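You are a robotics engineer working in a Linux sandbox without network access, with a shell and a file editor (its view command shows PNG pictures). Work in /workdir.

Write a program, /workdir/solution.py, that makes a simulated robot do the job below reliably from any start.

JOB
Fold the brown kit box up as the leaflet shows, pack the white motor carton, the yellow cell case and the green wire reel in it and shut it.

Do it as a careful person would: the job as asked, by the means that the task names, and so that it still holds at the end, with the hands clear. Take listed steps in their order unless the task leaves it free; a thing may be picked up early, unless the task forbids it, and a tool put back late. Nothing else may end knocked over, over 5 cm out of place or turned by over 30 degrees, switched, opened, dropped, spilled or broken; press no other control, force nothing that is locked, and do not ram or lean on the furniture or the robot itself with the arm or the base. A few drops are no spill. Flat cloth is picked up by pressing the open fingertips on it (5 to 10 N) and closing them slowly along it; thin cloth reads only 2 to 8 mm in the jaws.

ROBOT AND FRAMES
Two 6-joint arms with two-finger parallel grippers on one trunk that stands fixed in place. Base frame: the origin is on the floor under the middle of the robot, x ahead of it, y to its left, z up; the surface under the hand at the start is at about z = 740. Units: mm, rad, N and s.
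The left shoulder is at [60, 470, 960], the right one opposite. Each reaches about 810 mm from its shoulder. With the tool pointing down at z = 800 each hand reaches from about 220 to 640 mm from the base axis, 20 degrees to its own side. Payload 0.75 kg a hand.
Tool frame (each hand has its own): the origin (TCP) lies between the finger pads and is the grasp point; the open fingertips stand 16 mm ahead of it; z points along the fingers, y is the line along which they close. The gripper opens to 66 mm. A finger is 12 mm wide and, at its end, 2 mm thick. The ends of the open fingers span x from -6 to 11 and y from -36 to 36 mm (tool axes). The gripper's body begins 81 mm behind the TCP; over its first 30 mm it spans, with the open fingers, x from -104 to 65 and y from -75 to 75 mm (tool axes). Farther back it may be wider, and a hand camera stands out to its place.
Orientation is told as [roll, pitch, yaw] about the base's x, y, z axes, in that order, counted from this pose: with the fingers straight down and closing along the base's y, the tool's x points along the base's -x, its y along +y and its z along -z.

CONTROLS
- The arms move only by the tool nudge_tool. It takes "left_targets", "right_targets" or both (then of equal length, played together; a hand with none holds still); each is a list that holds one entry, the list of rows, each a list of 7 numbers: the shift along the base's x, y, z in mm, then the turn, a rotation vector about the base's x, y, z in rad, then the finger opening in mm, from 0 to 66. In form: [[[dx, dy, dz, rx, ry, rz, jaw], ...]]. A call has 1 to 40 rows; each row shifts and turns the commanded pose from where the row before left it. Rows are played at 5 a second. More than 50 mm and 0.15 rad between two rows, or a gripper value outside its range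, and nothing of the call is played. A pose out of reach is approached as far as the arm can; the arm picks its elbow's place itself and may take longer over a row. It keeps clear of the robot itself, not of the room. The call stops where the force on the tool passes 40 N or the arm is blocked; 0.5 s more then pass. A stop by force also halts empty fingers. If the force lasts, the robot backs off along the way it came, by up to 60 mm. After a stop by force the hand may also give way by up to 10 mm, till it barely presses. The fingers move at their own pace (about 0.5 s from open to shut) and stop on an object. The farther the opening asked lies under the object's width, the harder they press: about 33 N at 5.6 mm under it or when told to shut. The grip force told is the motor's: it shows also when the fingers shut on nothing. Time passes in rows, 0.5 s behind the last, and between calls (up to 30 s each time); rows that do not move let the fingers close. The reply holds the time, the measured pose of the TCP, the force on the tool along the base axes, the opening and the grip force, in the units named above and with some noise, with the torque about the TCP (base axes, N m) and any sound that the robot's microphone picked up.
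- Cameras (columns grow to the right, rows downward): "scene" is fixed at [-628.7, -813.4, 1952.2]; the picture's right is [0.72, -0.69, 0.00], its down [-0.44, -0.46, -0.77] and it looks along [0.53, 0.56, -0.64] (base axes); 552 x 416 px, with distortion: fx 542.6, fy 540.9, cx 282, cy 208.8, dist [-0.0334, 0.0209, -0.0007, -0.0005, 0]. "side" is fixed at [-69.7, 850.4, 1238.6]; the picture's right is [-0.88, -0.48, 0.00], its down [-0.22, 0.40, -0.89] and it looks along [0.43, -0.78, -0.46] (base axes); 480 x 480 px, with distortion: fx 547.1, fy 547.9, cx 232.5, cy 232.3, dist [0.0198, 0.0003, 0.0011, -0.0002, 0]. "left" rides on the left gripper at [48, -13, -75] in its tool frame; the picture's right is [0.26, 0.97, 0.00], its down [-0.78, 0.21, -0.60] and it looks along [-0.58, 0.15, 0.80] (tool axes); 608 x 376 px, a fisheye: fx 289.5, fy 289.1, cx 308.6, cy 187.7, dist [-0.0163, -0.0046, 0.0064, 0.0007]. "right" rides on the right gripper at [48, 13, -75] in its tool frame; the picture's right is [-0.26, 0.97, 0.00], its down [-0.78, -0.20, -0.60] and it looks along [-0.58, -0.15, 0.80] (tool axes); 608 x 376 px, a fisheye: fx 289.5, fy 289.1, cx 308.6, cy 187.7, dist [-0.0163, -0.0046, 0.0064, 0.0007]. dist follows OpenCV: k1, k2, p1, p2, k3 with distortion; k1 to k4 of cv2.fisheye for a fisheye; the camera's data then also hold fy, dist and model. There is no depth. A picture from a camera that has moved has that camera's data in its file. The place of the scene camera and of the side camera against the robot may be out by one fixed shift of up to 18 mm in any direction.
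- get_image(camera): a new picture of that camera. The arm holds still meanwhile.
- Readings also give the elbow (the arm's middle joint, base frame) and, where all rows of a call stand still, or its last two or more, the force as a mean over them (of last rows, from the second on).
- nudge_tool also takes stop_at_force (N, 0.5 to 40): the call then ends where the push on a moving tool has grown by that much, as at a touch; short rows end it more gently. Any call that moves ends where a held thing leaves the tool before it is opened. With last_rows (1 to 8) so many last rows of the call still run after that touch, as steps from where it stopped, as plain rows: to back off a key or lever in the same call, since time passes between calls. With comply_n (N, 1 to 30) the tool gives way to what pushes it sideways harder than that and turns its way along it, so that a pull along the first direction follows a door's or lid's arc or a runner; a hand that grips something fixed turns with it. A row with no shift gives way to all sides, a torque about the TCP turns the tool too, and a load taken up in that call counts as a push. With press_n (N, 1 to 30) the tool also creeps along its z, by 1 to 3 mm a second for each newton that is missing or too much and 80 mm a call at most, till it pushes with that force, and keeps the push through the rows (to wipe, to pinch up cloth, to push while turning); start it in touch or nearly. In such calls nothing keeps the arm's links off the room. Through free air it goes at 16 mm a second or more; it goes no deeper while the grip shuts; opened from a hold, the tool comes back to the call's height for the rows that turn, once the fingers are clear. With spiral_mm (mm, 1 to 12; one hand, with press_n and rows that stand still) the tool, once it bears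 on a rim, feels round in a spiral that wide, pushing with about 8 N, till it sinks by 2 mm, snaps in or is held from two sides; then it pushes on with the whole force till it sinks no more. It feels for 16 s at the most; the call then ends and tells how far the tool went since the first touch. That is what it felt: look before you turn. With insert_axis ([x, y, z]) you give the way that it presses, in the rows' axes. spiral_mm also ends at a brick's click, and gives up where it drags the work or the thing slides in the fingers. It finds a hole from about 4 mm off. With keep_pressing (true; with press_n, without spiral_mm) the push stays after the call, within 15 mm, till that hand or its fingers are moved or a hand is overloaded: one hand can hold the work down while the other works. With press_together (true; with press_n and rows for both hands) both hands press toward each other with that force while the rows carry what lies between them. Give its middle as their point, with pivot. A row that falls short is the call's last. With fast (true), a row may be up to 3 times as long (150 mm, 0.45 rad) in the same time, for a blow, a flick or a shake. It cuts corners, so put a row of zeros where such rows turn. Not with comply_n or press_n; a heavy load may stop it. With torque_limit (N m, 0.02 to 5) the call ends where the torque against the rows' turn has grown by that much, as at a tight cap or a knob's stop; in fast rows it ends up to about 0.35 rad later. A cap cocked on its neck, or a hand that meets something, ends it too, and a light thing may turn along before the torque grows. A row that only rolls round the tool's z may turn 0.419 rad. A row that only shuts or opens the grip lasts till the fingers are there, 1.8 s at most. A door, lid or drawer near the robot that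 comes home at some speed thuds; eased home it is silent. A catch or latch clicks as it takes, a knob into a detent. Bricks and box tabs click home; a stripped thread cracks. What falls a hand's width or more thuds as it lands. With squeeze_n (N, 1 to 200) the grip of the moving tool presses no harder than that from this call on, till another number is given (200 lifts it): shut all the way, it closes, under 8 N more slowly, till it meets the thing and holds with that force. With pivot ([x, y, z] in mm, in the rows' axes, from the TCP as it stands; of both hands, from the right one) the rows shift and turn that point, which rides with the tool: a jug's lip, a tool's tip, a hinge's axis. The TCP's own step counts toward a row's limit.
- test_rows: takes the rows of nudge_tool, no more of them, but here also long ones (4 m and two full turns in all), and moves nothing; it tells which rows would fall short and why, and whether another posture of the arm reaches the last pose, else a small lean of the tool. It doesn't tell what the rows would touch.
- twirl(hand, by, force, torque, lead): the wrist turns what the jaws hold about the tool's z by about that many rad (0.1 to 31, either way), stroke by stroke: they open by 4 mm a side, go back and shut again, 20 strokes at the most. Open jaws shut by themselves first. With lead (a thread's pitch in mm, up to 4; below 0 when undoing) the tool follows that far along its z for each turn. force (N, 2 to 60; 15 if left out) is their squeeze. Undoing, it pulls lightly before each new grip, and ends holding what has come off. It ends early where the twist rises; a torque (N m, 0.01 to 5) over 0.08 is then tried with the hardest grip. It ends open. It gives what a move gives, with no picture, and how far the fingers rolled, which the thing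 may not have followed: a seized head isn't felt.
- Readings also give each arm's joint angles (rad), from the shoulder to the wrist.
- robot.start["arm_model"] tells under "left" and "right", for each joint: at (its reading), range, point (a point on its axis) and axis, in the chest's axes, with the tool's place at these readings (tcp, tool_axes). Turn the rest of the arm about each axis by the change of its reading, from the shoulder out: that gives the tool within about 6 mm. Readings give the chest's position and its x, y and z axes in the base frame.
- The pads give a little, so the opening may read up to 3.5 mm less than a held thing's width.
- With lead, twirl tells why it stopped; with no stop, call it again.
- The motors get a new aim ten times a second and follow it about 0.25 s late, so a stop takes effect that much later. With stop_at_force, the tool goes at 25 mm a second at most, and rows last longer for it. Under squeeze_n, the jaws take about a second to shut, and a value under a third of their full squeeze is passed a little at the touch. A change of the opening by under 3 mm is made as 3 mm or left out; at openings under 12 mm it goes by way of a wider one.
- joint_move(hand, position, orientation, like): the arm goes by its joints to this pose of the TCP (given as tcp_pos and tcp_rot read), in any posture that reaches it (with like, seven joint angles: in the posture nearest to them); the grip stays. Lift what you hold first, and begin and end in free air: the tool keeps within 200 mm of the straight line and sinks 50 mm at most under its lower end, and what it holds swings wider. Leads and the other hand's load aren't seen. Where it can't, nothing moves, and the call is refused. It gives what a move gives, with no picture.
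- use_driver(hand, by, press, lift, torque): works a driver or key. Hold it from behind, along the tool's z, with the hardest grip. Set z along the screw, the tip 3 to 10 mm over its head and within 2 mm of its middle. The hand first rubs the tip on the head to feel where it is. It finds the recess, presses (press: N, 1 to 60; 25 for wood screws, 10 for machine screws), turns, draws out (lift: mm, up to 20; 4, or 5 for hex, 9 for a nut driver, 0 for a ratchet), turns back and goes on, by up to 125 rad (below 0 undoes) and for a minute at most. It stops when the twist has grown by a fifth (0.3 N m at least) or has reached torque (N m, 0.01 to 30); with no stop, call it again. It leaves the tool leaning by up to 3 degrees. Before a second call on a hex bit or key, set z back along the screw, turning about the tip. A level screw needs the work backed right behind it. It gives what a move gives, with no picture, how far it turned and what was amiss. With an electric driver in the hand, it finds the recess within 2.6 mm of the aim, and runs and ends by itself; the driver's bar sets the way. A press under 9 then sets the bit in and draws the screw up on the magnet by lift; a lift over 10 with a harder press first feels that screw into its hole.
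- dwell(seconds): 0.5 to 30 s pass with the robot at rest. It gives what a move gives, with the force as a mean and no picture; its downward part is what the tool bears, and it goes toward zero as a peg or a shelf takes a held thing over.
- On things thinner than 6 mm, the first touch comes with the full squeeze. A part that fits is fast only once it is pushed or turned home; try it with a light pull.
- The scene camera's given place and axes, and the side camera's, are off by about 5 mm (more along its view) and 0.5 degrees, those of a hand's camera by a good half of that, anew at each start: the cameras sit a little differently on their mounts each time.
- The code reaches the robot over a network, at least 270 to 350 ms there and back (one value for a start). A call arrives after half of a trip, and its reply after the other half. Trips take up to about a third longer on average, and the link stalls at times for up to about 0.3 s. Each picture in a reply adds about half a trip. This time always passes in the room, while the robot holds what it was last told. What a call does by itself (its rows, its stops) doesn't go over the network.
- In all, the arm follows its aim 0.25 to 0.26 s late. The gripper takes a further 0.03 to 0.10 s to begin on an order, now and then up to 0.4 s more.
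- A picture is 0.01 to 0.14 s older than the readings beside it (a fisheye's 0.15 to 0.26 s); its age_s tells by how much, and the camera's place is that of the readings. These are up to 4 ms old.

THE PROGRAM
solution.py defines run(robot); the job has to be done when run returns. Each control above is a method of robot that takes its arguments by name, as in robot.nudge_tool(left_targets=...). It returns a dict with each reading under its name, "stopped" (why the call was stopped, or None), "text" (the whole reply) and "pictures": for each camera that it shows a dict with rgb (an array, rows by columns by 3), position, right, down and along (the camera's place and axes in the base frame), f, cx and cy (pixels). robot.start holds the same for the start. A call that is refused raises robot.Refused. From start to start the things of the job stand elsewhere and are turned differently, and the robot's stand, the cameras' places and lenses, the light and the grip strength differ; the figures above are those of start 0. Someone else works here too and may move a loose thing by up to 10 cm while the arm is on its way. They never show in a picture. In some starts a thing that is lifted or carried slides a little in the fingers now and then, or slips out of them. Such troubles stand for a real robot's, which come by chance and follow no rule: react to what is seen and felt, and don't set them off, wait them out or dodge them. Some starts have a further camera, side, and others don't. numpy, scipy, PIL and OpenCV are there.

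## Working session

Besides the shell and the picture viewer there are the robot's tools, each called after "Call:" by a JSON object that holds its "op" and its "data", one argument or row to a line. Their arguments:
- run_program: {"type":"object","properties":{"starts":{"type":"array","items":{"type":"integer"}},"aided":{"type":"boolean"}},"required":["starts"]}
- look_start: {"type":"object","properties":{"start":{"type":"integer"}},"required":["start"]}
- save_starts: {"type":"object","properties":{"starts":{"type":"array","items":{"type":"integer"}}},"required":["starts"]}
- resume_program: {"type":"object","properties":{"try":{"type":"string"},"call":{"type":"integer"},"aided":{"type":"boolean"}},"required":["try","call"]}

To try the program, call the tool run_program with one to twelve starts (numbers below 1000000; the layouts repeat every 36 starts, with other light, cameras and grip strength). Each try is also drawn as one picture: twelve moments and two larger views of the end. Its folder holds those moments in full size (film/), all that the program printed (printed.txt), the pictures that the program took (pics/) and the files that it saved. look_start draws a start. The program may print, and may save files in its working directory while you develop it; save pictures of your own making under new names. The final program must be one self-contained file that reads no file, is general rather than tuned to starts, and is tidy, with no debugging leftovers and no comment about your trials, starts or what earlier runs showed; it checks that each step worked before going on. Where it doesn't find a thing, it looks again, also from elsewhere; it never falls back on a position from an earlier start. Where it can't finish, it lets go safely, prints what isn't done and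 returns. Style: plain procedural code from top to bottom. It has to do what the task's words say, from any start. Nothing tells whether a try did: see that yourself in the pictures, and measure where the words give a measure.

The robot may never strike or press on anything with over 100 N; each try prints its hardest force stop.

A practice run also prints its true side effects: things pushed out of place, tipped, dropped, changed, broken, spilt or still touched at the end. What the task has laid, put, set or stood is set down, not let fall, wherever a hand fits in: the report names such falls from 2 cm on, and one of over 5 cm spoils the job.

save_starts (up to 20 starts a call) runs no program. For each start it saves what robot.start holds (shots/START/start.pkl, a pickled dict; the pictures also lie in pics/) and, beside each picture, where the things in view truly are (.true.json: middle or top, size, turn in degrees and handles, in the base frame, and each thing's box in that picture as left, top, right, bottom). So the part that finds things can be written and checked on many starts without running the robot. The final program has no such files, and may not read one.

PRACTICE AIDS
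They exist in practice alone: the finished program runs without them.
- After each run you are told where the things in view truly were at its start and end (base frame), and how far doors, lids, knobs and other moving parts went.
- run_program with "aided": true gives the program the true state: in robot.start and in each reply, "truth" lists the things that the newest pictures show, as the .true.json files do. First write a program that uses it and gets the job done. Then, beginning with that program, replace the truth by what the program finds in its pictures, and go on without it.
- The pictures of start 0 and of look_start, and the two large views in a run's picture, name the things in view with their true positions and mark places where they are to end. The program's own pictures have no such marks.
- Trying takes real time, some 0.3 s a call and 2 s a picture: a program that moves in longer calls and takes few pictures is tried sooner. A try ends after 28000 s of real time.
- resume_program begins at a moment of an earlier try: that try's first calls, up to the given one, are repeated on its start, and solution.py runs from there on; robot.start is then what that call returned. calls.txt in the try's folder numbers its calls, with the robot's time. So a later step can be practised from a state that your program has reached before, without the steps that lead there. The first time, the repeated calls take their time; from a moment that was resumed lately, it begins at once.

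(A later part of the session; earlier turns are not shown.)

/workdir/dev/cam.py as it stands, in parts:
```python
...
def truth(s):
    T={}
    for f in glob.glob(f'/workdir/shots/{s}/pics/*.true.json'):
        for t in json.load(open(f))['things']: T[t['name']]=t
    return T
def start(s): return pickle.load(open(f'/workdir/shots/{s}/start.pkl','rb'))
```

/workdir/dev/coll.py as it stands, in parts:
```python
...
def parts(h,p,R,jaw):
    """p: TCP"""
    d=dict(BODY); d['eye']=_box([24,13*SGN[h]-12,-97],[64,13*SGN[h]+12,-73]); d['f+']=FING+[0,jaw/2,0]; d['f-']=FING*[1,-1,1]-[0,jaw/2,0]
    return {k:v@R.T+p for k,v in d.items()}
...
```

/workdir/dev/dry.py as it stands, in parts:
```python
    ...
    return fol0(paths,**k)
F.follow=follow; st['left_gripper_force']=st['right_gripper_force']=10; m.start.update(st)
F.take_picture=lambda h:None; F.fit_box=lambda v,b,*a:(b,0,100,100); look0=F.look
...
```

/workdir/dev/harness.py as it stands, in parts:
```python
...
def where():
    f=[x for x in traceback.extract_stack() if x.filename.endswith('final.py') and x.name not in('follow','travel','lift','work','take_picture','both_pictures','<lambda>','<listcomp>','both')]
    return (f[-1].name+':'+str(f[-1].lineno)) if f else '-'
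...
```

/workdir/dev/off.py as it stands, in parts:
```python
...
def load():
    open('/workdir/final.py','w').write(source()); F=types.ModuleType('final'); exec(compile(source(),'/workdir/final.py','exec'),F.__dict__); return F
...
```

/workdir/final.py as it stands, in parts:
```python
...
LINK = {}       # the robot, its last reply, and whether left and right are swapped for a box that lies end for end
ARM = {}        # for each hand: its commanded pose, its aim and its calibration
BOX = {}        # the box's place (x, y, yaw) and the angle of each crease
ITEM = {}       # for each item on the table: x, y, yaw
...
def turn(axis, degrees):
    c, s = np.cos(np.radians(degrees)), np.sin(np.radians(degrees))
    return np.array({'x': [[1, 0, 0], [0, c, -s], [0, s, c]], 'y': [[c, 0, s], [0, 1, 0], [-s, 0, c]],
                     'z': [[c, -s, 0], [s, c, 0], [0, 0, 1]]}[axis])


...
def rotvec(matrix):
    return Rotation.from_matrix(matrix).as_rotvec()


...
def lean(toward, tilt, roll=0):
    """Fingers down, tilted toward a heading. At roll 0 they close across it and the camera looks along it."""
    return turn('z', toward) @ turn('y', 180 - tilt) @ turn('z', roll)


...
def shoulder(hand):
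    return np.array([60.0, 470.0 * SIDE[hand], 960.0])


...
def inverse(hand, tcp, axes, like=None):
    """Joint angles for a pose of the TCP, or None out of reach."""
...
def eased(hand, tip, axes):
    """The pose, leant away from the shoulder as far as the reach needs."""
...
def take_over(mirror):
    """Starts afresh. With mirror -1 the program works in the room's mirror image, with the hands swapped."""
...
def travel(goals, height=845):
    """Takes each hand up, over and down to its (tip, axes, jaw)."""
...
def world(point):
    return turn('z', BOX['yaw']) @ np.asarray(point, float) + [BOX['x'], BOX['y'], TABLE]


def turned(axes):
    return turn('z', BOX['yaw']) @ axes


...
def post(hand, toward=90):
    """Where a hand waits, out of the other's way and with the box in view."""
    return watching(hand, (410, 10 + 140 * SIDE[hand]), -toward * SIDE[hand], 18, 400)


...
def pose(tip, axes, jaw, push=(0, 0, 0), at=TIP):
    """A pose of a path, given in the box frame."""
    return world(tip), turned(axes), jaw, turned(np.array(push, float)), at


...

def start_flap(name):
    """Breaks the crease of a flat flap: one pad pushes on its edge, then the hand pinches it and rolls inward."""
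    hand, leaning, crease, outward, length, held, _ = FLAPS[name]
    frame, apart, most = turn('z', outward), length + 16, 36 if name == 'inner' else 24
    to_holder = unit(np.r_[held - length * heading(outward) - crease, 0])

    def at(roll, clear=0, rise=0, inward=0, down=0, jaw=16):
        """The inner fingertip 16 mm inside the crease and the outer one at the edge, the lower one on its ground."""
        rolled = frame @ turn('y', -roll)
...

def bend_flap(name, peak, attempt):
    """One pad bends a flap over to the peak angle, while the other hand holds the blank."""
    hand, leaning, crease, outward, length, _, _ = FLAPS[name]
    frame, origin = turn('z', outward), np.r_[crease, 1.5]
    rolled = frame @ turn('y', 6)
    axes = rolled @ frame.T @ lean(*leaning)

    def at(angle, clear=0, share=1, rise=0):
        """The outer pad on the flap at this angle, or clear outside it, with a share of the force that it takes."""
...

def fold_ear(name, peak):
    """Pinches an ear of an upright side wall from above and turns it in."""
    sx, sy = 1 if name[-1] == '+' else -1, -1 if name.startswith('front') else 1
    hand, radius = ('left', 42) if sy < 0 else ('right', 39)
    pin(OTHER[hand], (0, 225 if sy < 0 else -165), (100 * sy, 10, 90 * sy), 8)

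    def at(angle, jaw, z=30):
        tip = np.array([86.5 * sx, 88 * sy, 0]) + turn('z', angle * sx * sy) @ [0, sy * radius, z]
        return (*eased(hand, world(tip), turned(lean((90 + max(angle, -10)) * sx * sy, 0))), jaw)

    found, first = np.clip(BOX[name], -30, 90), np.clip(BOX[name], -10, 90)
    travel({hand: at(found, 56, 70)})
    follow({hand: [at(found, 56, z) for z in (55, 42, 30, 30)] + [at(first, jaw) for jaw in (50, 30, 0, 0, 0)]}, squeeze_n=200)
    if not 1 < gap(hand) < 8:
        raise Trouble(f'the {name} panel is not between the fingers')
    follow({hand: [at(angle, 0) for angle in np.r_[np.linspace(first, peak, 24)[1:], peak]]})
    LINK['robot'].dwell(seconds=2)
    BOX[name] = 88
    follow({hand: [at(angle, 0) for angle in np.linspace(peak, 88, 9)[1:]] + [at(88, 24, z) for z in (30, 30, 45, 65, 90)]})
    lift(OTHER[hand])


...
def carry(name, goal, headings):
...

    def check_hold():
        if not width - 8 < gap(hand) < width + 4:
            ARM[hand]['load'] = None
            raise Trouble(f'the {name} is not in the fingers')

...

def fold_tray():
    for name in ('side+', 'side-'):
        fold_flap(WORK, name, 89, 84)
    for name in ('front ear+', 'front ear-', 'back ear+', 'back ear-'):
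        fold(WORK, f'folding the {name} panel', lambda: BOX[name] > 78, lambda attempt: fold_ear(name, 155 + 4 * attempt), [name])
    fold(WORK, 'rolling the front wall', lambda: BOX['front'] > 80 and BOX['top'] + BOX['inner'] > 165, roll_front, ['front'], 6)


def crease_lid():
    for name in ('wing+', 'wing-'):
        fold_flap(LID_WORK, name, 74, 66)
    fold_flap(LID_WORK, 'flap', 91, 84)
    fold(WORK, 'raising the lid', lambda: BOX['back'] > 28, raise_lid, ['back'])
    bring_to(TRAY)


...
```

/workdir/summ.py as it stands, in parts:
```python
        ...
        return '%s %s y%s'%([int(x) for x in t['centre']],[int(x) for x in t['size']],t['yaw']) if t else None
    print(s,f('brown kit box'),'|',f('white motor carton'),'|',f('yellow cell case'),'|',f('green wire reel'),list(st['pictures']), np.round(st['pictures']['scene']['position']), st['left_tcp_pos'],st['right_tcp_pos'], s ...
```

```bash
cd /workdir; cat > solution.py <<'E'
import sys; sys.path.insert(0,'/workdir/dev')
import numpy as np, off, pickle, re
F=off.load()
def run(robot):
    F.LINK.update(robot=robot,reply=robot.start,heard=''); F.take_over(1)
    F.travel({h:F.post(h) for h in F.SIDE})
    def ok(h,tcp,axes,show=False):
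        p,R=F.ARM[h]['command']; rows=[]
        for t in (tcp+[70,0,70],tcp):
            rows.append([*(t-p),*F.rotvec(axes@R.T),30]); p,R=t,axes
        r=robot.test_rows(**{h+'_targets':[[[float(a) for a in x] for x in rows]]})['text']
        if show: print(r[:500])
        return 'short' not in r or 'none' in r.lower()[:60],r
    def edge(h,tcp,axes):
        t=tcp-[70,0,0]; p,R=F.ARM[h]['command']; rows=[[*(tcp+[60,0,60]-p),*F.rotvec(axes@R.T),30],[0,0,-60,0,0,0,30]]+[[-4,0,0,0,0,0,30]]*36
        r=robot.test_rows(**{h+'_targets':[[[float(a) for a in x] for x in rows]]})['text']
        m=re.search(r'row (\d+)',r); return (tcp[0]+60-4*(int(m.group(1))-2) if m else None),r
    C=pickle.load(open('/tmp/cmds.pkl','rb'))
    tcp,axes=C['099_start16']['right']
    print(edge('right',tcp,axes))
    for y in (90,115,140,165):
        print('right y',y,[edge('right',np.array([310.,y,z]),axes)[0] for z in (730,760,790,830,880)])
    for toward,tilt in ((45,37),(45,30),(55,37),(65,37),(45,22)):
        A=F.lean(toward,tilt,-90); print('right',toward,tilt,[edge('right',np.array([310.,y,770]),A)[0] for y in (115,140,165)])
    F.BOX.update(F.TRAY)
    for toward,tilt,roll,tx in ((82,63,-94,-8),(94,49,-88,-8),(82,50,-94,-8),(95,63,-94,-8),(82,63,-80,-8),(82,63,-110,-8)):
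        A=F.turned(F.turn('x',tx)@F.lean(90+toward,tilt,roll))
        print('left',toward,tilt,roll,[edge('left',np.array([200.,150,z]),A)[0] for z in (800,830,860,890,920)],[edge('left',np.array([200.,y,840]),A)[0] for y in (80,120,190)])
E
```

```text
(no output)
```

Call:
{"op": "run_program", "data": {
  "starts": [16],
  "aided": true
}}

```text
start 16: the program ran to its end; ended at 36 s after 85 calls; force stops 0; side effects: none; picture: runs/100_start16/film.png
truly, at the start (base frame, mm): brown kit box middle [477.0, 26.0, 741.0], turned -178.0 degrees; white motor carton middle [307.0, 267.0, 755.0], turned 98.0 degrees; brown kit box inside top [477.0, 25.0, 743.0], turned -178.0 degrees; yellow cell case middle [329.0, -467.0, 751.0], turned 97.0 degrees; green wire reel middle [425.0, 259.0, 754.0], turned 21.0 degrees; brown kit box right back ear middle [369.0, -92.0, 741.0], turned to 0.0 degrees (shut 90.0, open 0.0); brown kit box right lid wing middle [382.0, -207.0, 741.0], turned to 0.0 degrees (shut 90.0, open 0.0); brown kit box right front ear middle [362.0, 141.0, 741.0], turned to -0.0 degrees (shut 90.0, open 0.0); brown kit box back wall middle [480.0, -90.0, 741.0], turned to -0.0 degrees (shut 90.0, open 0.0); brown kit box right side middle [366.0, 23.0, 741.0], turned to 0.0 degrees (shut 90.0, open 0.0); brown kit box lid middle [483.0, -201.0, 741.0], turned to 0.0 degrees (shut 90.0, open 0.0); brown kit box front wall middle [473.0, 143.0, 741.0], turned to -0.0 degrees (shut 90.0, open 0.0); brown kit box wall top middle [473.0, 171.0, 741.0], turned to -0.0 degrees (shut 90.0, open 0.0); brown kit box inner wall middle [472.0, 198.0, 741.0], turned to 0.0 degrees (shut 90.0, open 0.0); brown kit box lid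 flap middle [487.0, -307.0, 741.0], turned to 0.0 degrees (shut 90.0, open 0.0); brown kit box left lid wing middle [585.0, -201.0, 741.0], turned to 0.0 degrees (shut 90.0, open 0.0)
truly, at the end (base frame, mm): brown kit box middle [477.0, 26.0, 741.0], turned -178.0 degrees; white motor carton middle [307.0, 267.0, 755.0], turned 98.0 degrees; brown kit box inside top [477.0, 25.0, 743.0], turned -178.0 degrees; yellow cell case middle [329.0, -467.0, 751.0], turned 97.0 degrees; green wire reel middle [425.0, 259.0, 754.0], turned 21.0 degrees; brown kit box right lid wing middle [382.0, -207.0, 741.0], turned to 0.0 degrees (shut 90.0, open 0.0); brown kit box lid flap middle [487.0, -307.0, 741.0], turned to 0.0 degrees (shut 90.0, open 0.0); brown kit box lid middle [483.0, -201.0, 741.0], turned to 0.0 degrees (shut 90.0, open 0.0); brown kit box inner wall middle [472.0, 198.0, 741.0], turned to 0.0 degrees (shut 90.0, open 0.0); brown kit box wall top middle [473.0, 171.0, 741.0], turned to -0.0 degrees (shut 90.0, open 0.0); brown kit box right front ear middle [362.0, 141.0, 741.0], turned to -0.0 degrees (shut 90.0, open 0.0); brown kit box front wall middle [473.0, 143.0, 741.0], turned to -0.0 degrees (shut 90.0, open 0.0); brown kit box right back ear middle [369.0, -92.0, 741.0], turned to 0.0 degrees (shut 90.0, open 0.0); brown kit box left lid wing middle [585.0, -201.0, 741.0], turned to 0.0 degrees (shut 90.0, open 0.0); brown kit box back wall middle [480.0, -90.0, 741.0], turned to -0.0 degrees (shut 90.0, open 0.0); brown kit box left front ear middle [584.0, 147.0, 741.0], turned to -0.0 degrees (shut 90.0, open 0.0)
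truly, parts that move: brown kit box right back ear turns from 90 (shut) to 0 (open) degrees: 0 at the start, 0 to 0 on the way, 0 at the end; brown kit box right lid wing turns from 90 (shut) to 0 (open) degrees: 0 at the start, 0 to 0 on the way, 0 at the end; brown kit box right front ear turns from 90 (shut) to 0 (open) degrees: -0 at the start, -0 to -0 on the way, -0 at the end; brown kit box back wall turns from 90 (shut) to 0 (open) degrees: -0 at the start, -0 to -0 on the way, -0 at the end; brown kit box right side turns from 90 (shut) to 0 (open) degrees: 0 at the start, 0 to 0 on the way, 0 at the end; brown kit box lid turns from 90 (shut) to 0 (open) degrees: 0 at the start, 0 to 0 on the way, 0 at the end; brown kit box front wall turns from 90 (shut) to 0 (open) degrees: -0 at the start, -0 to -0 on the way, -0 at the end; brown kit box wall top turns from 90 (shut) to 0 (open) degrees: -0 at the start, -0 to -0 on the way, -0 at the end
(np.float64(308.35977905572594), "right hand would fall short: row 17, 18, 19, 20, 21, 22, 23, 24, 25, 26, 27, 28, 29, 30, 31, 32, 33, 34, 35, 36, 37, 38 (row 17: the arm would meet the robot's body; short by 5.0 mm and 0.0 rad; no clear posture reaches the last pose from here)")
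right y 90 [np.float64(314.0), np.float64(310.0), np.float64(270.0), np.float64(246.0), None]
right y 115 [np.float64(314.0), np.float64(310.0), np.float64(270.0), np.float64(246.0), None]
right y 140 [np.float64(314.0), np.float64(310.0), np.float64(270.0), np.float64(246.0), None]
right y 165 [np.float64(370.0), np.float64(370.0), np.float64(370.0), np.float64(246.0), np.float64(374.0)]
right 45 37 [np.float64(298.0), np.float64(298.0), np.float64(298.0)]
right 45 30 [np.float64(270.0), np.float64(270.0), np.float64(374.0)]
right 55 37 [np.float64(302.0), np.float64(302.0), np.float64(302.0)]
right 65 37 [np.float64(298.0), np.float64(298.0), np.float64(298.0)]
right 45 22 [np.float64(266.0), np.float64(374.0), np.float64(374.0)]
left 82 63 -94 [np.float64(224.0), np.float64(192.0), np.float64(192.0), None, None] [np.float64(192.0), np.float64(192.0), np.float64(192.0)]
left 94 49 -88 [np.float64(212.0), np.float64(204.0), np.float64(196.0), np.float64(116.0), None] [np.float64(204.0), np.float64(204.0), np.float64(204.0)]
left 82 50 -94 [np.float64(196.0), np.float64(196.0), np.float64(184.0), None, None] [np.float64(196.0), np.float64(196.0), np.float64(196.0)]
left 95 63 -94 [np.float64(240.0), np.float64(212.0), np.float64(208.0), None, None] [np.float64(208.0), np.float64(208.0), np.float64(208.0)]
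left 82 63 -80 [np.float64(232.0), np.float64(184.0), np.float64(180.0), None, None] [np.float64(184.0), np.float64(184.0), np.float64(184.0)]
left 82 63 -110 [np.float64(208.0), np.float64(208.0), np.float64(208.0), None, None] [np.float64(208.0), np.float64(208.0), np.float64(208.0)]
```

```bash
cd /workdir/dev; cat mock.py | cut -c1-250; cat > /tmp/t4.py <<'E'
import sys; sys.path.insert(0,'/workdir/dev')
import numpy as np, off, pickle, coll
F=off.load(); F.BOX.update(F.TRAY); F.LINK['mirror']=1
A0=pickle.load(open('/tmp/cmds.pkl','rb'))['099_start16']['right'][1]
D=[('right',A0,x,z) for x,z in zip((314,310,270,246),(730,760,790,830))]+[('right',F.lean(t,k,-90),x,770) for t,k,x in ((45,37,298),(45,30,270),(55,37,302),(65,37,298),(45,22,266))]
for (t,k,r),xs in {(82,63,-94):(224,192,192,None,192),(94,49,-88):(212,204,196,116,204),(82,50,-94):(196,196,184,None,196),(95,63,-94):(240,212,208,None,208),(82,63,-80):(232,184,180,None,184),(82,63,-110):(208,208,208,None,208)}.items():
    D+=[('left',F.turned(F.turn('x',-8)@F.lean(90+t,k,r)),x,z) for x,z in zip(xs,(800,830,860,890,840)) if x]
for X,Z in ((190,833),(170,833),(180,845)):
  out=[]
  for h,A,x,z in D:
    P=coll.parts(h,np.array([x+2,140,z]),A,30); out.append(min((np.hypot(np.maximum(v[:,0]-X,0),np.maximum(v[:,2]-Z,0)).min()+min(0,np.maximum(v[:,0]-X,v[:,2]-Z).min()),k) for k,v in P.items()))
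  print(X,Z,' '.join(f'{d:.0f}{k}' for d,k in out))
E
python /tmp/t4.py
```

```text
import sys,runpy,os,json,glob,copy
sys.path.insert(0,'/workdir/dev')
from base import *
import cam,coll
class Mock:
    class Refused(Exception): pass
    def __init__(s,st,T):
        s.start=dict(st); s.start['truth']=s.T=T; s.P={h:pose(st,h) for h in SGN}; s.q={h:qof(st,h) for h in SGN}; s.n=0; s.t=0; s.j={h:66 for h in SGN}
    def rep(s):
        r={k:v for k,v in s.start.items() if k!='pictures'}; r['text']=''; r['t']=round(s.t,1); r['pictures']={}
        for h in SGN: r[h+'_tcp_pos']=list(s.P[h][0]); r[h+'_tcp_rot']=list(R2rpy(s.P[h][1])); r[h+'_joint angles']=list(np.insert(s.q[h],2,0)); r[h+'_finger_gap']=s.j[h]
        return r
    def nudge_tool(s,**kw):
        s.n+=1; H=[h for h in SGN if kw.get(h+'_targets')]; n=len(kw[H[0]+'_targets'][0]); assert 1<=n<=40; s.t+=n*.2; bad=set(); worst=(99,)
        for i in range(n):
            for h in H:
                r=kw[h+'_targets'][0][i]
                assert np.linalg.norm(r[:3])<=50 and np.linalg.norm(r[3:6])<=.15 and 0<=r[6]<=66,(s.n,r)
                p,R=s.P[h]; s.P[h]=(p+r[:3],Rot.from_rotvec(r[3:6]).as_matrix()@R); q=ik(h,*s.P[h],like=s.q[h]); s.j[h]=max(r[6],getattr(s,'fake',0))
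                if q is None: bad.add(h+' reach'); continue
                if (q<QLO+.02).any() or (q>QHI-.02).any(): bad.add(h+' limit%s'%np.where((q<QLO+.02)|(q>QHI-.02))[0])
                if np.abs(q-s.q[h]).max()>.4: bad.add(h+' fast')
                if abs(q[4])<.2: bad.add(h+' singular')
                s.q[h]=q
            C={h:coll.parts(h,*s.P[h],s.j[h]) for h in SGN}; g=coll.handgap(C['left'],C['right']); worst=min(worst,g)
            for h in H:
                for k,v in C[h].items():
                    if 0: bad.add(f'{h} {k} low')
        if worst[0]<6: bad.add('hands %.0f %s %s'%worst)
        if bad: print('call',s.n,bad,*[s.q[h].round(1) for h in H])
        return s.rep()
    def dwell(s,seconds): s.n+=1; return s.rep()
    def get_image(s,camera): s.n+=1; return dict(pictures={camera:s.start['pictures'][camera]},truth=s.T,text='')
if __name__=='__main__':
    n=int(sys.argv[1]); os.makedirs('/tmp/mock',exist_ok=True); os.chdir('/tmp/mock'); open('log.txt','w')
    st=cam.start(n); T=list(cam.truth(n).values())
    if len(sys.argv)>2:
        rec=pickle.load(open(glob.glob(f'/workdir/runs/{sys.argv[2]}*/rec.pkl')[0],'rb')); x=[x for x in rec if x['n']==int(sys.argv[3])][-1]; st={**st,**x['r']}
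        for h in SGN: st[h+'_tcp_pos']=x['st'][h]['cmd'][0]; st[h+'_tcp_rot']=R2rpy(x['st'][h]['cmd'][1])
    m=Mock(st,T); runpy.run_path('/workdir/solution.py')['run'](m); print('ok',m.n,'calls',m.t)
190 833 -22d405 -9d405 -21rail 6f+ -9rail -25rail -7d405 -7d405 -22rail -3eye -14f+ 4f+ -12f+ -8f+ -10f+ 5f+ 33f+ -5f+ -15f+ -10f+ 3f+ -5f+ -5eye -9f+ 4f+ -11f+ -12eye -15f+ 3f+ -11f+ -9f+ -9f+ 9f+ -6f+
170 833 -8d405 -0d405 -8rail 13rail 1d405 -9rail 2d405 1d405 -5rail -3eye 3f+ 11f+ 5f+ 4eye 6f+ 16f+ 33f+ 8f+ 4f- 7f+ 10f+ 9f+ -2eye 11f+ 11f+ 7f+ 3eye 1f+ 8f+ 4f+ 9eye 11f+ 19f+ 11f+
180 845 -18d405 -12d405 -20rail 1rail -10d405 -20rail -8d405 -9d405 -15rail -13eye -7f+ -3f+ -5f+ -8eye -5f+ 1f+ 21f+ -4f+ -7f- -3f+ -4f+ -2f+ -13eye -1body -2f+ -3f+ -8eye -9f- -5f+ -7f+ -3eye 1f+ 3f+ 1f+
```

```bash
cd /workdir/dev; cat > dry2.py <<'E'
"""margins of the commanded poses (platform, reach, joint limits) over real calibrations and box offsets: python dry2.py [n] [steps]"""
import sys,glob,pickle,traceback,itertools; sys.path.insert(0,'/workdir/dev')
import numpy as np, off, cam, coll
from scipy.spatial import ConvexHull, cKDTree
F=off.load(); st=cam.start(14); rng=np.random.default_rng(1); N=int(sys.argv[1]); steps=sys.argv[2:] or ['fold_tray','crease_lid','pack','shut']
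try: CAL=pickle.load(open('/workdir/cache/cals.pkl','rb'))
except Exception:
    CAL=[{h:[x for x in pickle.load(open(f,'rb')) if x['kind']=='mark'][-1]['st']['ARM'][h]['calibration'] for h in F.SIDE} for f in sorted(glob.glob('/workdir/runs/09[459]_start*/rec.pkl'))]; pickle.dump(CAL,open('/workdir/cache/cals.pkl','wb'))
PTS={(h,j):np.concatenate(list(coll.parts(h,np.zeros(3),np.eye(3),j).values()))[::2] for h in F.SIDE for j in range(0,67,6)}
W={}
def where():
    f=[x for x in traceback.extract_stack() if x.filename.endswith('final.py') and x.name not in('follow','travel','lift','work','<lambda>','<listcomp>','<genexpr>','both')]
    a=[x.f_locals.get('name','') for x,_ in traceback.walk_stack(None) if x.f_code.co_name in('bend_flap','fold_ear','carry')]
    return (f[-1].name if f else 'post')+' '+(a[0] if a else '')
def note(k,w,v): W.setdefault((w,k),{}); W[w,k][RUN]=min(W[w,k].get(RUN,999),v)
class R:
    class Refused(Exception): pass
    def rep(s): return {**st,'text':'','stopped':None,'left_gripper_force':10,'right_gripper_force':10,**{h+'_joint angles':list(np.insert(F.ARM[h]['q'],2,0)) for h in F.SIDE}}
    def dwell(s,**k): return s.rep()
    def nudge_tool(s,**k): return s.rep()
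row0=F.command_row
def row(h,*a):
    try: r=row0(h,*a)
    except F.Trouble: note('ik',CUR+' '+h[0],-1); return [0]*7
    p,A=F.ARM[h]['command']; v=PTS[h,int(r[6]/6+.5)*6]@A.T+p; w=CUR+' '+h[0]
    note('platform',w,(np.hypot(np.maximum(v[:,0]-178,0),np.maximum(v[:,2]-830,0))+np.minimum(0,np.maximum(v[:,0]-178,v[:,2]-830))).min())
    note('reach',w,606-np.linalg.norm(p-199.7*A[:,2]-F.shoulder(h))); q=F.inverse(h,p,A,F.ARM[h]['q'])
    if q is not None: note('limit',w,100*min((q-F.JOINT_LOW).min(),(F.JOINT_HIGH-q).min()))
    return r
F.command_row=row; fol0=F.follow
def follow(*a,**k):
    global CUR; CUR=where(); fol0(*a,**k)
F.follow=follow
def gap(h):
    n=[x.name for x in traceback.extract_stack()]
    return 55 if 'start_flap' in n else sys._getframe(1).f_locals['width'] if 'check_hold' in n else 3 if 'fold_ear' in n else 9
F.gap=gap; F.take_picture=lambda h:None; F.fit_box=lambda v,b,*a:(b,0,100,100); F.find_item=lambda v,n,*a:(F.ITEM[n],2*(F.BOX['back']<80))
def look(*c):
    if F.BOX['front']>40: F.BOX.update(front=90,top=90,inner=90)
    F.travel({h:F.post(h) for h in F.SIDE})
F.look=look; bring0=F.bring_to
def bring(place,within=14):
    bring0(place,within); F.BOX.update({k:place[k]+s*m for k,s,m in zip(('x','y','yaw'),D,(within-.1,within-.1,3.9))})
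F.bring_to=bring
for RUN in range(N):
    F.LINK.update(robot=R(),reply=st,heard='',pressed=False); F.take_over(1); D=rng.choice([-1,1,-1,1,0],3)
    for h in F.SIDE: F.ARM[h]['calibration']=CAL[RUN%len(CAL)][h]
    F.BOX.update(dict.fromkeys(list(F.PANELS)[1:],0.),**F.WORK); F.ITEM.update({'wire reel':np.array([400,400,0.]),'motor carton':np.array([500,400,30.]),'cell case':np.array([400,-400,0.])}); F.LINK['seen']=dict(F.BOX)
    if steps[0]!='fold_tray': F.BOX.update({k:90 for k in F.BOX if k.startswith(('side','front','top','inner','back ear'))})
    if steps[0] in('pack','shut'): F.BOX.update(F.TRAY,back=38,lid=16,flap=97,**{'wing+':75,'wing-':75})
    look()
    try:
        for s in steps: getattr(F,s)()
    except F.Trouble as e: print(RUN,e)
for (w,k),v in W.items():
    v=np.array(list(v.values())); lim={'platform':14,'reach':4,'limit':3,'ik':0}[k]
    if v.min()<lim: print(f'{w:28s}{k:9s} min {v.min():.0f} median {np.median(v):.0f}  under {lim}: {(v<lim).sum()}/{N}  under 0: {(v<0).sum()}')
E
time python dry2.py 52
```

```text
start_flap side+ r          platform  min 1 median 29  under 14: 6/52  under 0: 0
start_flap side+ r          limit     min 2 median 13  under 3: 5/52  under 0: 0
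bend_flap  r                platform  min 10 median 33  under 14: 3/52  under 0: 0
bend_flap  r                limit     min 1 median 14  under 3: 14/52  under 0: 0
start_flap side- l          limit     min -1 median 10  under 3: 11/52  under 0: 6
bend_flap side- l           limit     min 2 median 15  under 3: 3/52  under 0: 0
bend_flap  l                limit     min 1 median 12  under 3: 9/52  under 0: 0
pin  r                      limit     min 1 median 18  under 3: 1/52  under 0: 0
roll_front  r               limit     min -7 median 7  under 3: 19/52  under 0: 14
press_tabs  r               platform  min -24 median -0  under 14: 44/52  under 0: 27
press_tabs  r               limit     min -11 median 8  under 3: 18/52  under 0: 16
pin wing+ l                 limit     min -2 median 4  under 3: 19/52  under 0: 9
start_flap wing+ r          platform  min 1 median 31  under 14: 11/52  under 0: 0
pin wing- l                 platform  min 1 median 32  under 14: 7/52  under 0: 0
start_flap wing- r          reach     min 3 median 19  under 4: 2/52  under 0: 0
start_flap wing- r          limit     min -1 median 11  under 3: 15/52  under 0: 10
bend_flap wing- r           limit     min 3 median 18  under 3: 1/52  under 0: 0
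bend_flap wing- l           limit     min 2 median 26  under 3: 1/52  under 0: 0
lower_lid  l                platform  min -18 median 31  under 14: 11/52  under 0: 3
lower_lid  r                platform  min -3 median 31  under 14: 7/52  under 0: 3
press_shut  l               reach     min 2 median 22  under 4: 3/52  under 0: 0
press_shut  l               limit     min -3 median 10  under 3: 9/52  under 0: 4
bend_flap  l                ik        min -1 median -1  under 0: 9/52  under 0: 9
start_flap wing- r          ik        min -1 median -1  under 0: 13/52  under 0: 13
bend_flap  r                ik        min -1 median -1  under 0: 7/52  under 0: 7
start_flap side- l          ik        min -1 median -1  under 0: 8/52  under 0: 8
bend_flap side- l           ik        min -1 median -1  under 0: 5/52  under 0: 5
press_shut  l               ik        min -1 median -1  under 0: 5/52  under 0: 5
bend_flap wing- r           ik        min -1 median -1  under 0: 5/52  under 0: 5
pin wing+ l                 ik        min -1 median -1  under 0: 6/52  under 0: 6
pin  r                      ik        min -1 median -1  under 0: 1/52  under 0: 1
real	3m1.836s
user	2m56.510s
sys	0m1.259s
```

```bash
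cd /workdir/dev; python - <<'E'
import re
s=open('dry2.py').read()
s=s.replace("if q is not None: note('limit',w,100*min((q-F.JOINT_LOW).min(),(F.JOINT_HIGH-q).min()))","if q is not None: m=np.r_[q-F.JOINT_LOW,F.JOINT_HIGH-q]; note('limit',w+' '+'-+'[m.argmin()//6]+str(m.argmin()%6),100*m.min())")
s=s.replace("note('ik',CUR+' '+h[0],-1); return [0]*7","""
        q=F.inverse(h,a[0]-a[1]@F.TIP,a[1],F.ARM[h]['q']); m=q is not None and np.r_[q-F.ARM[h]['calibration'][:6]-F.JOINT_LOW,F.JOINT_HIGH-q+F.ARM[h]['calibration'][:6]]
        note('ik',CUR+' '+h[0]+(' far' if q is None else ' '+'-+'[m.argmin()//6]+str(m.argmin()%6)),-1); return [0]*7""")
s=s.replace("D=rng.choice([-1,1,-1,1,0],3)","D=rng.choice([-1,1,-1,1,0],3); DS.append(D)").replace("W={}","W={}; DS=[]")
s=s.replace("    v=np.array(list(v.values())); lim={'platform':14,'reach':4,'limit':3,'ik':0}[k]","    ds=np.array([DS[i] for i in v]); v=np.array(list(v.values())); lim={'platform':10,'reach':2,'limit':0,'ik':0}[k]")
s=s.replace("median {np.median(v):.0f}  under {lim}: {(v<lim).sum()}/{N}  under 0: {(v<0).sum()}'","under {lim}: {(v<lim).sum()}/{N}  under 0: {(v<0).sum()}',ds[v<lim].mean(0).round(1)")
s=s.replace("x.f_locals.get('name','') for x,_ in traceback.walk_stack(None)","x.f_locals.get('name','') for x,_ in traceback.walk_stack(sys._getframe())")
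open('dry2.py','w').write(s)
import cam,numpy as np,pickle
print([j['range'] for j in cam.start(14)['arm_model']['right']['joints']] if 'joints' in cam.start(14)['arm_model']['right'] else cam.start(14)['arm_model']['right'].keys())
C=pickle.load(open('/workdir/cache/cals.pkl','rb')); a=np.array([c[h][:6] for c in C for h in c]); print(a.std(0).round(3),np.abs(a).max(0).round(3))
E
(python dry2.py 52 fold_tray > /tmp/a.txt &  python dry2.py 52 crease_lid pack shut > /tmp/b.txt; wait; cat /tmp/a.txt /tmp/b.txt)
```

```text
dict_keys(['at', 'range', 'point', 'axis', 'slides', 'tcp', 'tool_axes'])
[0.017 0.005 0.005 0.048 0.024 0.041] [0.048 0.012 0.014 0.14  0.056 0.133]
start_flap side+ r          platform  min 1 under 10: 3/52  under 0: 0 [-1.   0.3 -0.7]
start_flap side- l +1       limit     min -1 under 0: 6/52  under 0: 6 [ 0.7 -0.8 -0.8]
roll_front  r -5            limit     min -7 under 0: 14/52  under 0: 14 [-0.5 -0.9  0.5]
press_tabs  r               platform  min -24 under 10: 38/52  under 0: 27 [-0.4 -0.1  0.1]
press_tabs  r +1            limit     min -11 under 0: 16/52  under 0: 16 [ 0.4  0.8 -0.7]
bend_flap side- l +1        ik        min -1 under 0: 9/52  under 0: 9 [ 0.8 -0.7 -0.8]
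start_flap side- l +1       ik        min -1 under 0: 8/52  under 0: 8 [ 0.9 -0.6 -0.8]
pin  r -5                   ik        min -1 under 0: 1/52  under 0: 1 [-1. -1.  1.]
start_flap side- l far      ik        min -1 under 0: 2/52  under 0: 2 [ 1. -1. -1.]
bend_flap side- l far       ik        min -1 under 0: 2/52  under 0: 2 [ 1. -1. -1.]
pin wing+ l +1              limit     min -2 under 0: 9/52  under 0: 9 [ 0.7 -0.3 -0.1]
start_flap wing+ r          platform  min 1 under 10: 8/52  under 0: 0 [-1.   0.1 -0.9]
bend_flap wing+ r           platform  min 10 under 10: 1/52  under 0: 0 [-1. -1. -1.]
pin wing- l                 platform  min 1 under 10: 5/52  under 0: 0 [-0.8 -0.8 -0.6]
start_flap wing- r +1       limit     min -1 under 0: 10/52  under 0: 10 [0.4 0.4 0.7]
lower_lid  l                platform  min -18 under 10: 8/52  under 0: 3 [-0.9 -0.2  0.9]
lower_lid  r                platform  min -3 under 10: 5/52  under 0: 3 [-1.   0.  -0.8]
press_shut  l +1            limit     min -3 under 0: 4/52  under 0: 4 [ 0.5 -1.  -0.5]
start_flap wing- r +1       ik        min -1 under 0: 13/52  under 0: 13 [0.6 0.4 0.6]
bend_flap wing- r +1        ik        min -1 under 0: 7/52  under 0: 7 [ 0.6 -0.1  1. ]
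press_shut  l +1            ik        min -1 under 0: 3/52  under 0: 3 [ 1.  0. -1.]
start_flap wing- r far      ik        min -1 under 0: 3/52  under 0: 3 [0.7 0.3 1. ]
bend_flap wing- r far       ik        min -1 under 0: 3/52  under 0: 3 [0.7 0.3 1. ]
pin wing+ l +1              ik        min -1 under 0: 6/52  under 0: 6 [ 1. -1.  0.]
press_shut  l far           ik        min -1 under 0: 2/52  under 0: 2 [ 1. -1. -1.]
```

```bash
cd /workdir/dev; python - <<'E'
import cam,numpy as np,off
print(cam.start(14)['arm_model']['right']['range'])
F=off.load(); F.LINK['mirror']=1; np.set_printoptions(precision=2,suppress=True)
for d in ((0,0,0),(-14,-14,4)):
    F.BOX.update({k:F.WORK[k]+v for k,v in zip(('x','y','yaw'),d)})
    for name,(spot,l) in {'pin':((0,25,3),(-90,35,-90)),'ridge':((66,-89,53),(225,37,-90))}.items():
        for z in (0,40,75):
            tip,A=F.eased('right',*F.pose(np.add(spot,[0,0,z]),F.lean(*l),0)[:2]); print(d,name,z,F.inverse('right',tip-A@F.TIP,A))
E
cd ..; python - <<'E'
import re,glob,numpy as np
R={}
for f in sorted(glob.glob('/workdir/runs/09[459]_start*/log.txt')):
    last=None
    for l in open(f):
        m=re.match(r'\d+ (go )?(\w+):',l)
        if m and not m.group(1) and m.group(2) not in ('pin','let_go'): last=m.group(2)
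        m=re.match(r'\d+ LOOK (\(.*?\)) \[(.*?)\] err \[(.*?)\]',l)
        if m:
            p=np.array(m.group(2).split(),float)+np.array(m.group(3).split(),float); g=min(((408,60,180),(400,168,180),(450,15,90),(428,60,180),(420,168,180)),key=lambda g:np.abs(p-g).sum()) if last=='drag_blank' else min(((408,60,180),(400,168,180),(450,15,90)),key=lambda g:np.abs(p-g).sum())
            if last: R.setdefault(str(last)+' '+(re.sub(r"[(',)]",'',m.group(1))[:9] if last in('bend_flap',) else str(g[1])),[]).append(p-g)
            last=None
for k,v in R.items(): v=np.array(v); print(f'{k:26s}',len(v),np.median(v,0).round(1),np.percentile(np.abs(v),80,0).round(1),np.abs(v).max(0).round(1))
E
```

```text
[[-3.05433, 3.05433], [-1.81514, 1.22173], [0.0, 0.0], [0.03491, 3.10669], [-3.05433, 3.05433], [-1.8326, 2.19911], [-3.05433, 3.05433]]
(0, 0, 0) pin 0 [ 0.84  0.91  1.3   0.76  0.59 -2.88]
(0, 0, 0) pin 40 [ 0.84  0.82  1.31  0.69  0.65 -2.79]
(0, 0, 0) pin 75 [ 0.84  0.76  1.31  0.64  0.7  -2.72]
(0, 0, 0) ridge 0 [ 1.23  0.98  0.97 -0.45  0.64 -0.84]
(0, 0, 0) ridge 40 [ 1.23  0.92  0.95 -0.41  0.72 -0.89]
(0, 0, 0) ridge 75 [ 1.23  0.88  0.91 -0.37  0.79 -0.94]
(-14, -14, 4) pin 0 [ 0.82  0.87  1.38  0.82  0.61 -3.01]
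(-14, -14, 4) pin 40 [ 0.82  0.78  1.39  0.75  0.66 -2.92]
(-14, -14, 4) pin 75 [ 0.82  0.72  1.38  0.69  0.72 -2.84]
(-14, -14, 4) ridge 0 [ 1.24  0.87  1.19 -0.47  0.52 -0.85]
(-14, -14, 4) ridge 40 [ 1.24  0.81  1.17 -0.41  0.59 -0.91]
(-14, -14, 4) ridge 75 [ 1.24  0.76  1.14 -0.37  0.67 -0.96]
carry 168                  15 [-19.  -31.   -0.8] [115.7  49.7  24.5] [115.9  56.4  29.7]
drag_blank 60              84 [ 1.9 -0.4 -1.5] [7.3 5.5 5.1] [ 9.7 20.7 12.2]
bend_flap side+ fro        26 [12.2 -0.2  0. ] [14.9  3.4  1.9] [28.2 14.   2.6]
bend_flap side- fro        25 [3.5 1.  0.5] [9.5 3.6 1.5] [11.4 12.   3.1]
fold_ear 60                100 [5.3 1.2 0.3] [10.8  3.6  1.6] [13.2 12.5  3.2]
roll_front 60              33 [ 9.4  1.5 -0.7] [12.   7.3  2.6] [16.6 21.8  6.2]
leave_front_wall 168       23 [ 1.2 -1.9  0.3] [2.3 2.7 0.4] [20.8  4.6  0.8]
bend_flap wing+            21 [-0.4 -1.2  1.4] [1.9 1.8 1.8] [20.6  3.7  2.1]
bend_flap wing-            21 [ 0.5 -2.3  0.9] [2.  3.2 1.3] [3.8 5.6 1.6]
bend_flap flap             21 [ 1.  -2.6  1.1] [2.5 4.5 1.4] [4.2 5.6 1.8]
leave_front_wall 60        42 [ 2.2 -0.8  0.6] [4.  3.2 1.3] [7.3 6.4 1.7]
leave_front_wall 15        21 [-1.5 -1.9  0.7] [2.6 3.6 1.1] [3.5 4.3 1.3]
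carry 15                   73 [-1.9 -2.2  0.7] [2.8 3.3 1.1] [ 5.5  6.4 63.8]
lower_lid 15               19 [ 3.7 -2.6  1.3] [5.1 3.4 1.4] [7.7 5.3 1.9]
tuck_flap 15               24 [11.4 -7.6  1.4] [15.2 10.   2. ] [19.1 12.7  2.8]
carry 60                   25 [ 35.7   2.  -25.4] [61.7 80.3 32. ] [ 68.8 123.9  36. ]
start_flap 60              13 [ 9.6 -0.4  0.2] [23.9  3.1  2. ] [28.6 13.   2.8]
press_shut 15              13 [ 5.8 -7.5  1.4] [11.2 10.7  1.9] [18.5 12.6  3.1]
start_flap 168             1 [3.9 0.1 1.3] [3.9 0.1 1.3] [3.9 0.1 1.3]
press_tabs 60              12 [-20.7 -47.2   8. ] [26.  68.8 10.6] [28.  78.1 14.4]
```

```bash
cd /workdir; grep -A2 "^359 \|^367 " runs/099_start47/log.txt | cut -c1-120,190-250; cd dev; python - <<'E'
import cam,numpy as np
out=[]
for s in range(36):
    T=cam.truth(s); t=T.get('box leaflet')
    if not t: continue
    c=np.array(t['centre'][:2]); a=np.radians(t['yaw']); u=np.array([np.cos(a),np.sin(a)]); v=np.array([-u[1],u[0]]); L,Wd=t['size'][:2]
    P=np.array([c+u*i*L/2+v*j*Wd/2 for i in np.linspace(-1,1,30) for j in (-1,1)])
    f=lambda lo,hi:(P[(P[:,1]>lo)&(P[:,1]<hi),0].min() if ((P[:,1]>lo)&(P[:,1]<hi)).any() else 999)
    out.append((round(f(-90,120)),round(f(-310,260)),s))
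print(t['size'],sorted(out)[:12],len(out))
E
```

```text
359 go lower_lid:1267 l [135.6 232.0 134.7] d[1.8 -0.9 45.2] r[-0.4 0.3 -0.5] F[-1 -2 4] g60.0  ["left hand out of reacht the robot's body; short by 20.0 mm and 0.017 rad)"]
360 let_go:1317 l [136.2 237.2 201.2] d[0.7 5.2 -3.5] r[1.0 -0.0 -0.4] F[1 1 -5] g66.0  
361 go look:800 l [240.1 136.8 263.1] d[0.1 3.5 -3.5] r[0.4 -0.6 1.1] F[-3 -4 1] g66.0 | r [-239.4 138.9 263.4] d[0.1 -1
--
367 go lower_lid:1267 l [133.8 232.3 134.4] d[0.1 -0.7 45.1] r[-0.4 0.4 -0.2] F[-1 -2 4] g60.0  ["left hand out of reacht the robot's body; short by 19.0 mm and 0.017 rad)"]
368 let_go:1317 l [134.4 237.3 200.1] d[0.5 5.0 -4.3] r[1.0 -0.1 -0.4] F[0 1 -6] g66.0  
369 go look:800 l [241.7 138.1 261.2] d[1.6 5.0 -5.3] r[1.0 -0.9 1.2] F[-1 -2 -1] g66.0 | r [-238.9 139.7 263.8] d[0.5 -Traceback (most recent call last):
  File "<stdin>", line 10, in <module>
TypeError: 'NoneType' object is not subscriptable
```

```bash
cd /workdir/dev; python - <<'E'
import cam,numpy as np,off
out=[]
for s in range(36):
    T=cam.truth(s); t=T.get('box leaflet')
    if t: out.append((round(t['centre'][0]),round(t['centre'][1]),round(t['yaw']),s))
print(t,sorted(out)[:14],len(out))
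F=off.load(); F.LINK['mirror']=1; np.set_printoptions(precision=2,suppress=True)
for yaw in (147,156,180,207):
  F.BOX.update(x=470,y=195,yaw=yaw)
  for hand,spot in (('left',(0,-35)),('right',(0,210))):
    tip,A=F.eased(hand,F.world([*spot,25]),F.turned(F.lean(100*F.SIDE[hand],10,90*F.SIDE[hand]))); print(yaw,hand,tip,F.inverse(hand,tip-A@F.TIP,A))
E
grep -m3 "^5[6-9]\|^6[0-6]" ../runs/099_start20/log.txt | cut -c1-150; grep "CAL" -A2 ../runs/099_start20/log.txt | tail -3
```

```text
None [] 0
147 left [489.06 224.35 765.  ] [0.44 0.71 1.46 0.21 0.97 3.06]
147 right [355.63  18.88 765.  ] [ 1.05  0.86  1.17 -0.05  0.94 -1.32]
156 left [484.24 226.97 765.  ] [ 0.45  0.68  1.52  0.22  0.91 -3.07]
156 right [384.59   3.16 765.  ] [ 0.97  0.86  1.16  0.    0.94 -1.57]
180 left [470. 230. 765.] [ 0.47  0.61  1.67  0.2   0.77 -2.63]
180 right [470. -15. 765.] [ 0.81  1.05  0.79  0.11  1.16 -2.19]
207 left [454.11 226.19 765.  ] [ 0.53  0.56  1.77  0.11  0.66 -2.05]
207 right [565.34   7.89 765.  ] [ 0.7   1.09  0.85  0.32  0.64 -2.98]
56 LOOK () [469.9 195.0 156.0] err [3.6 1.6 0.0] 
57 go carry:1153 l [-106.7 -212.3 108.8] d[-0.3 -0.4 1.0] r[-0.0 0.1 0.1] F[16 6 -1] g63.5 | r [-131.0 454.2 268.5] d[1.0 1.1 1.9] r[-0.3 0.1 -0.0] F[
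58 ITEM motor carton [660.4 337.0 105.0] 1.69 true [656.0 337.0 106.0 755.0 0.0]
45 CAL 23 l0.7 r1.5 l0.4 l0.9 l1.3 l0.8 l0.9 l1.0 l0.9 l0.6 l1.1 l0.9 r0.8 r0.8 r0.9 r0.9 r1.0 r0.9 r1.0 r0.8 r0.9 err [3.3 2.6 -0.1]
    left [22.9 6.5 -1.6 -72.2 -23.8 5.8] [3.3 -0.7 -0.0] [-0.2 -3.7 -7.8]
    right [-19.7 0.2 1.5 58.3 -22.2 62.2] [-0.8 -1.3 7.6] [-7.3 0.7 0.2]
```

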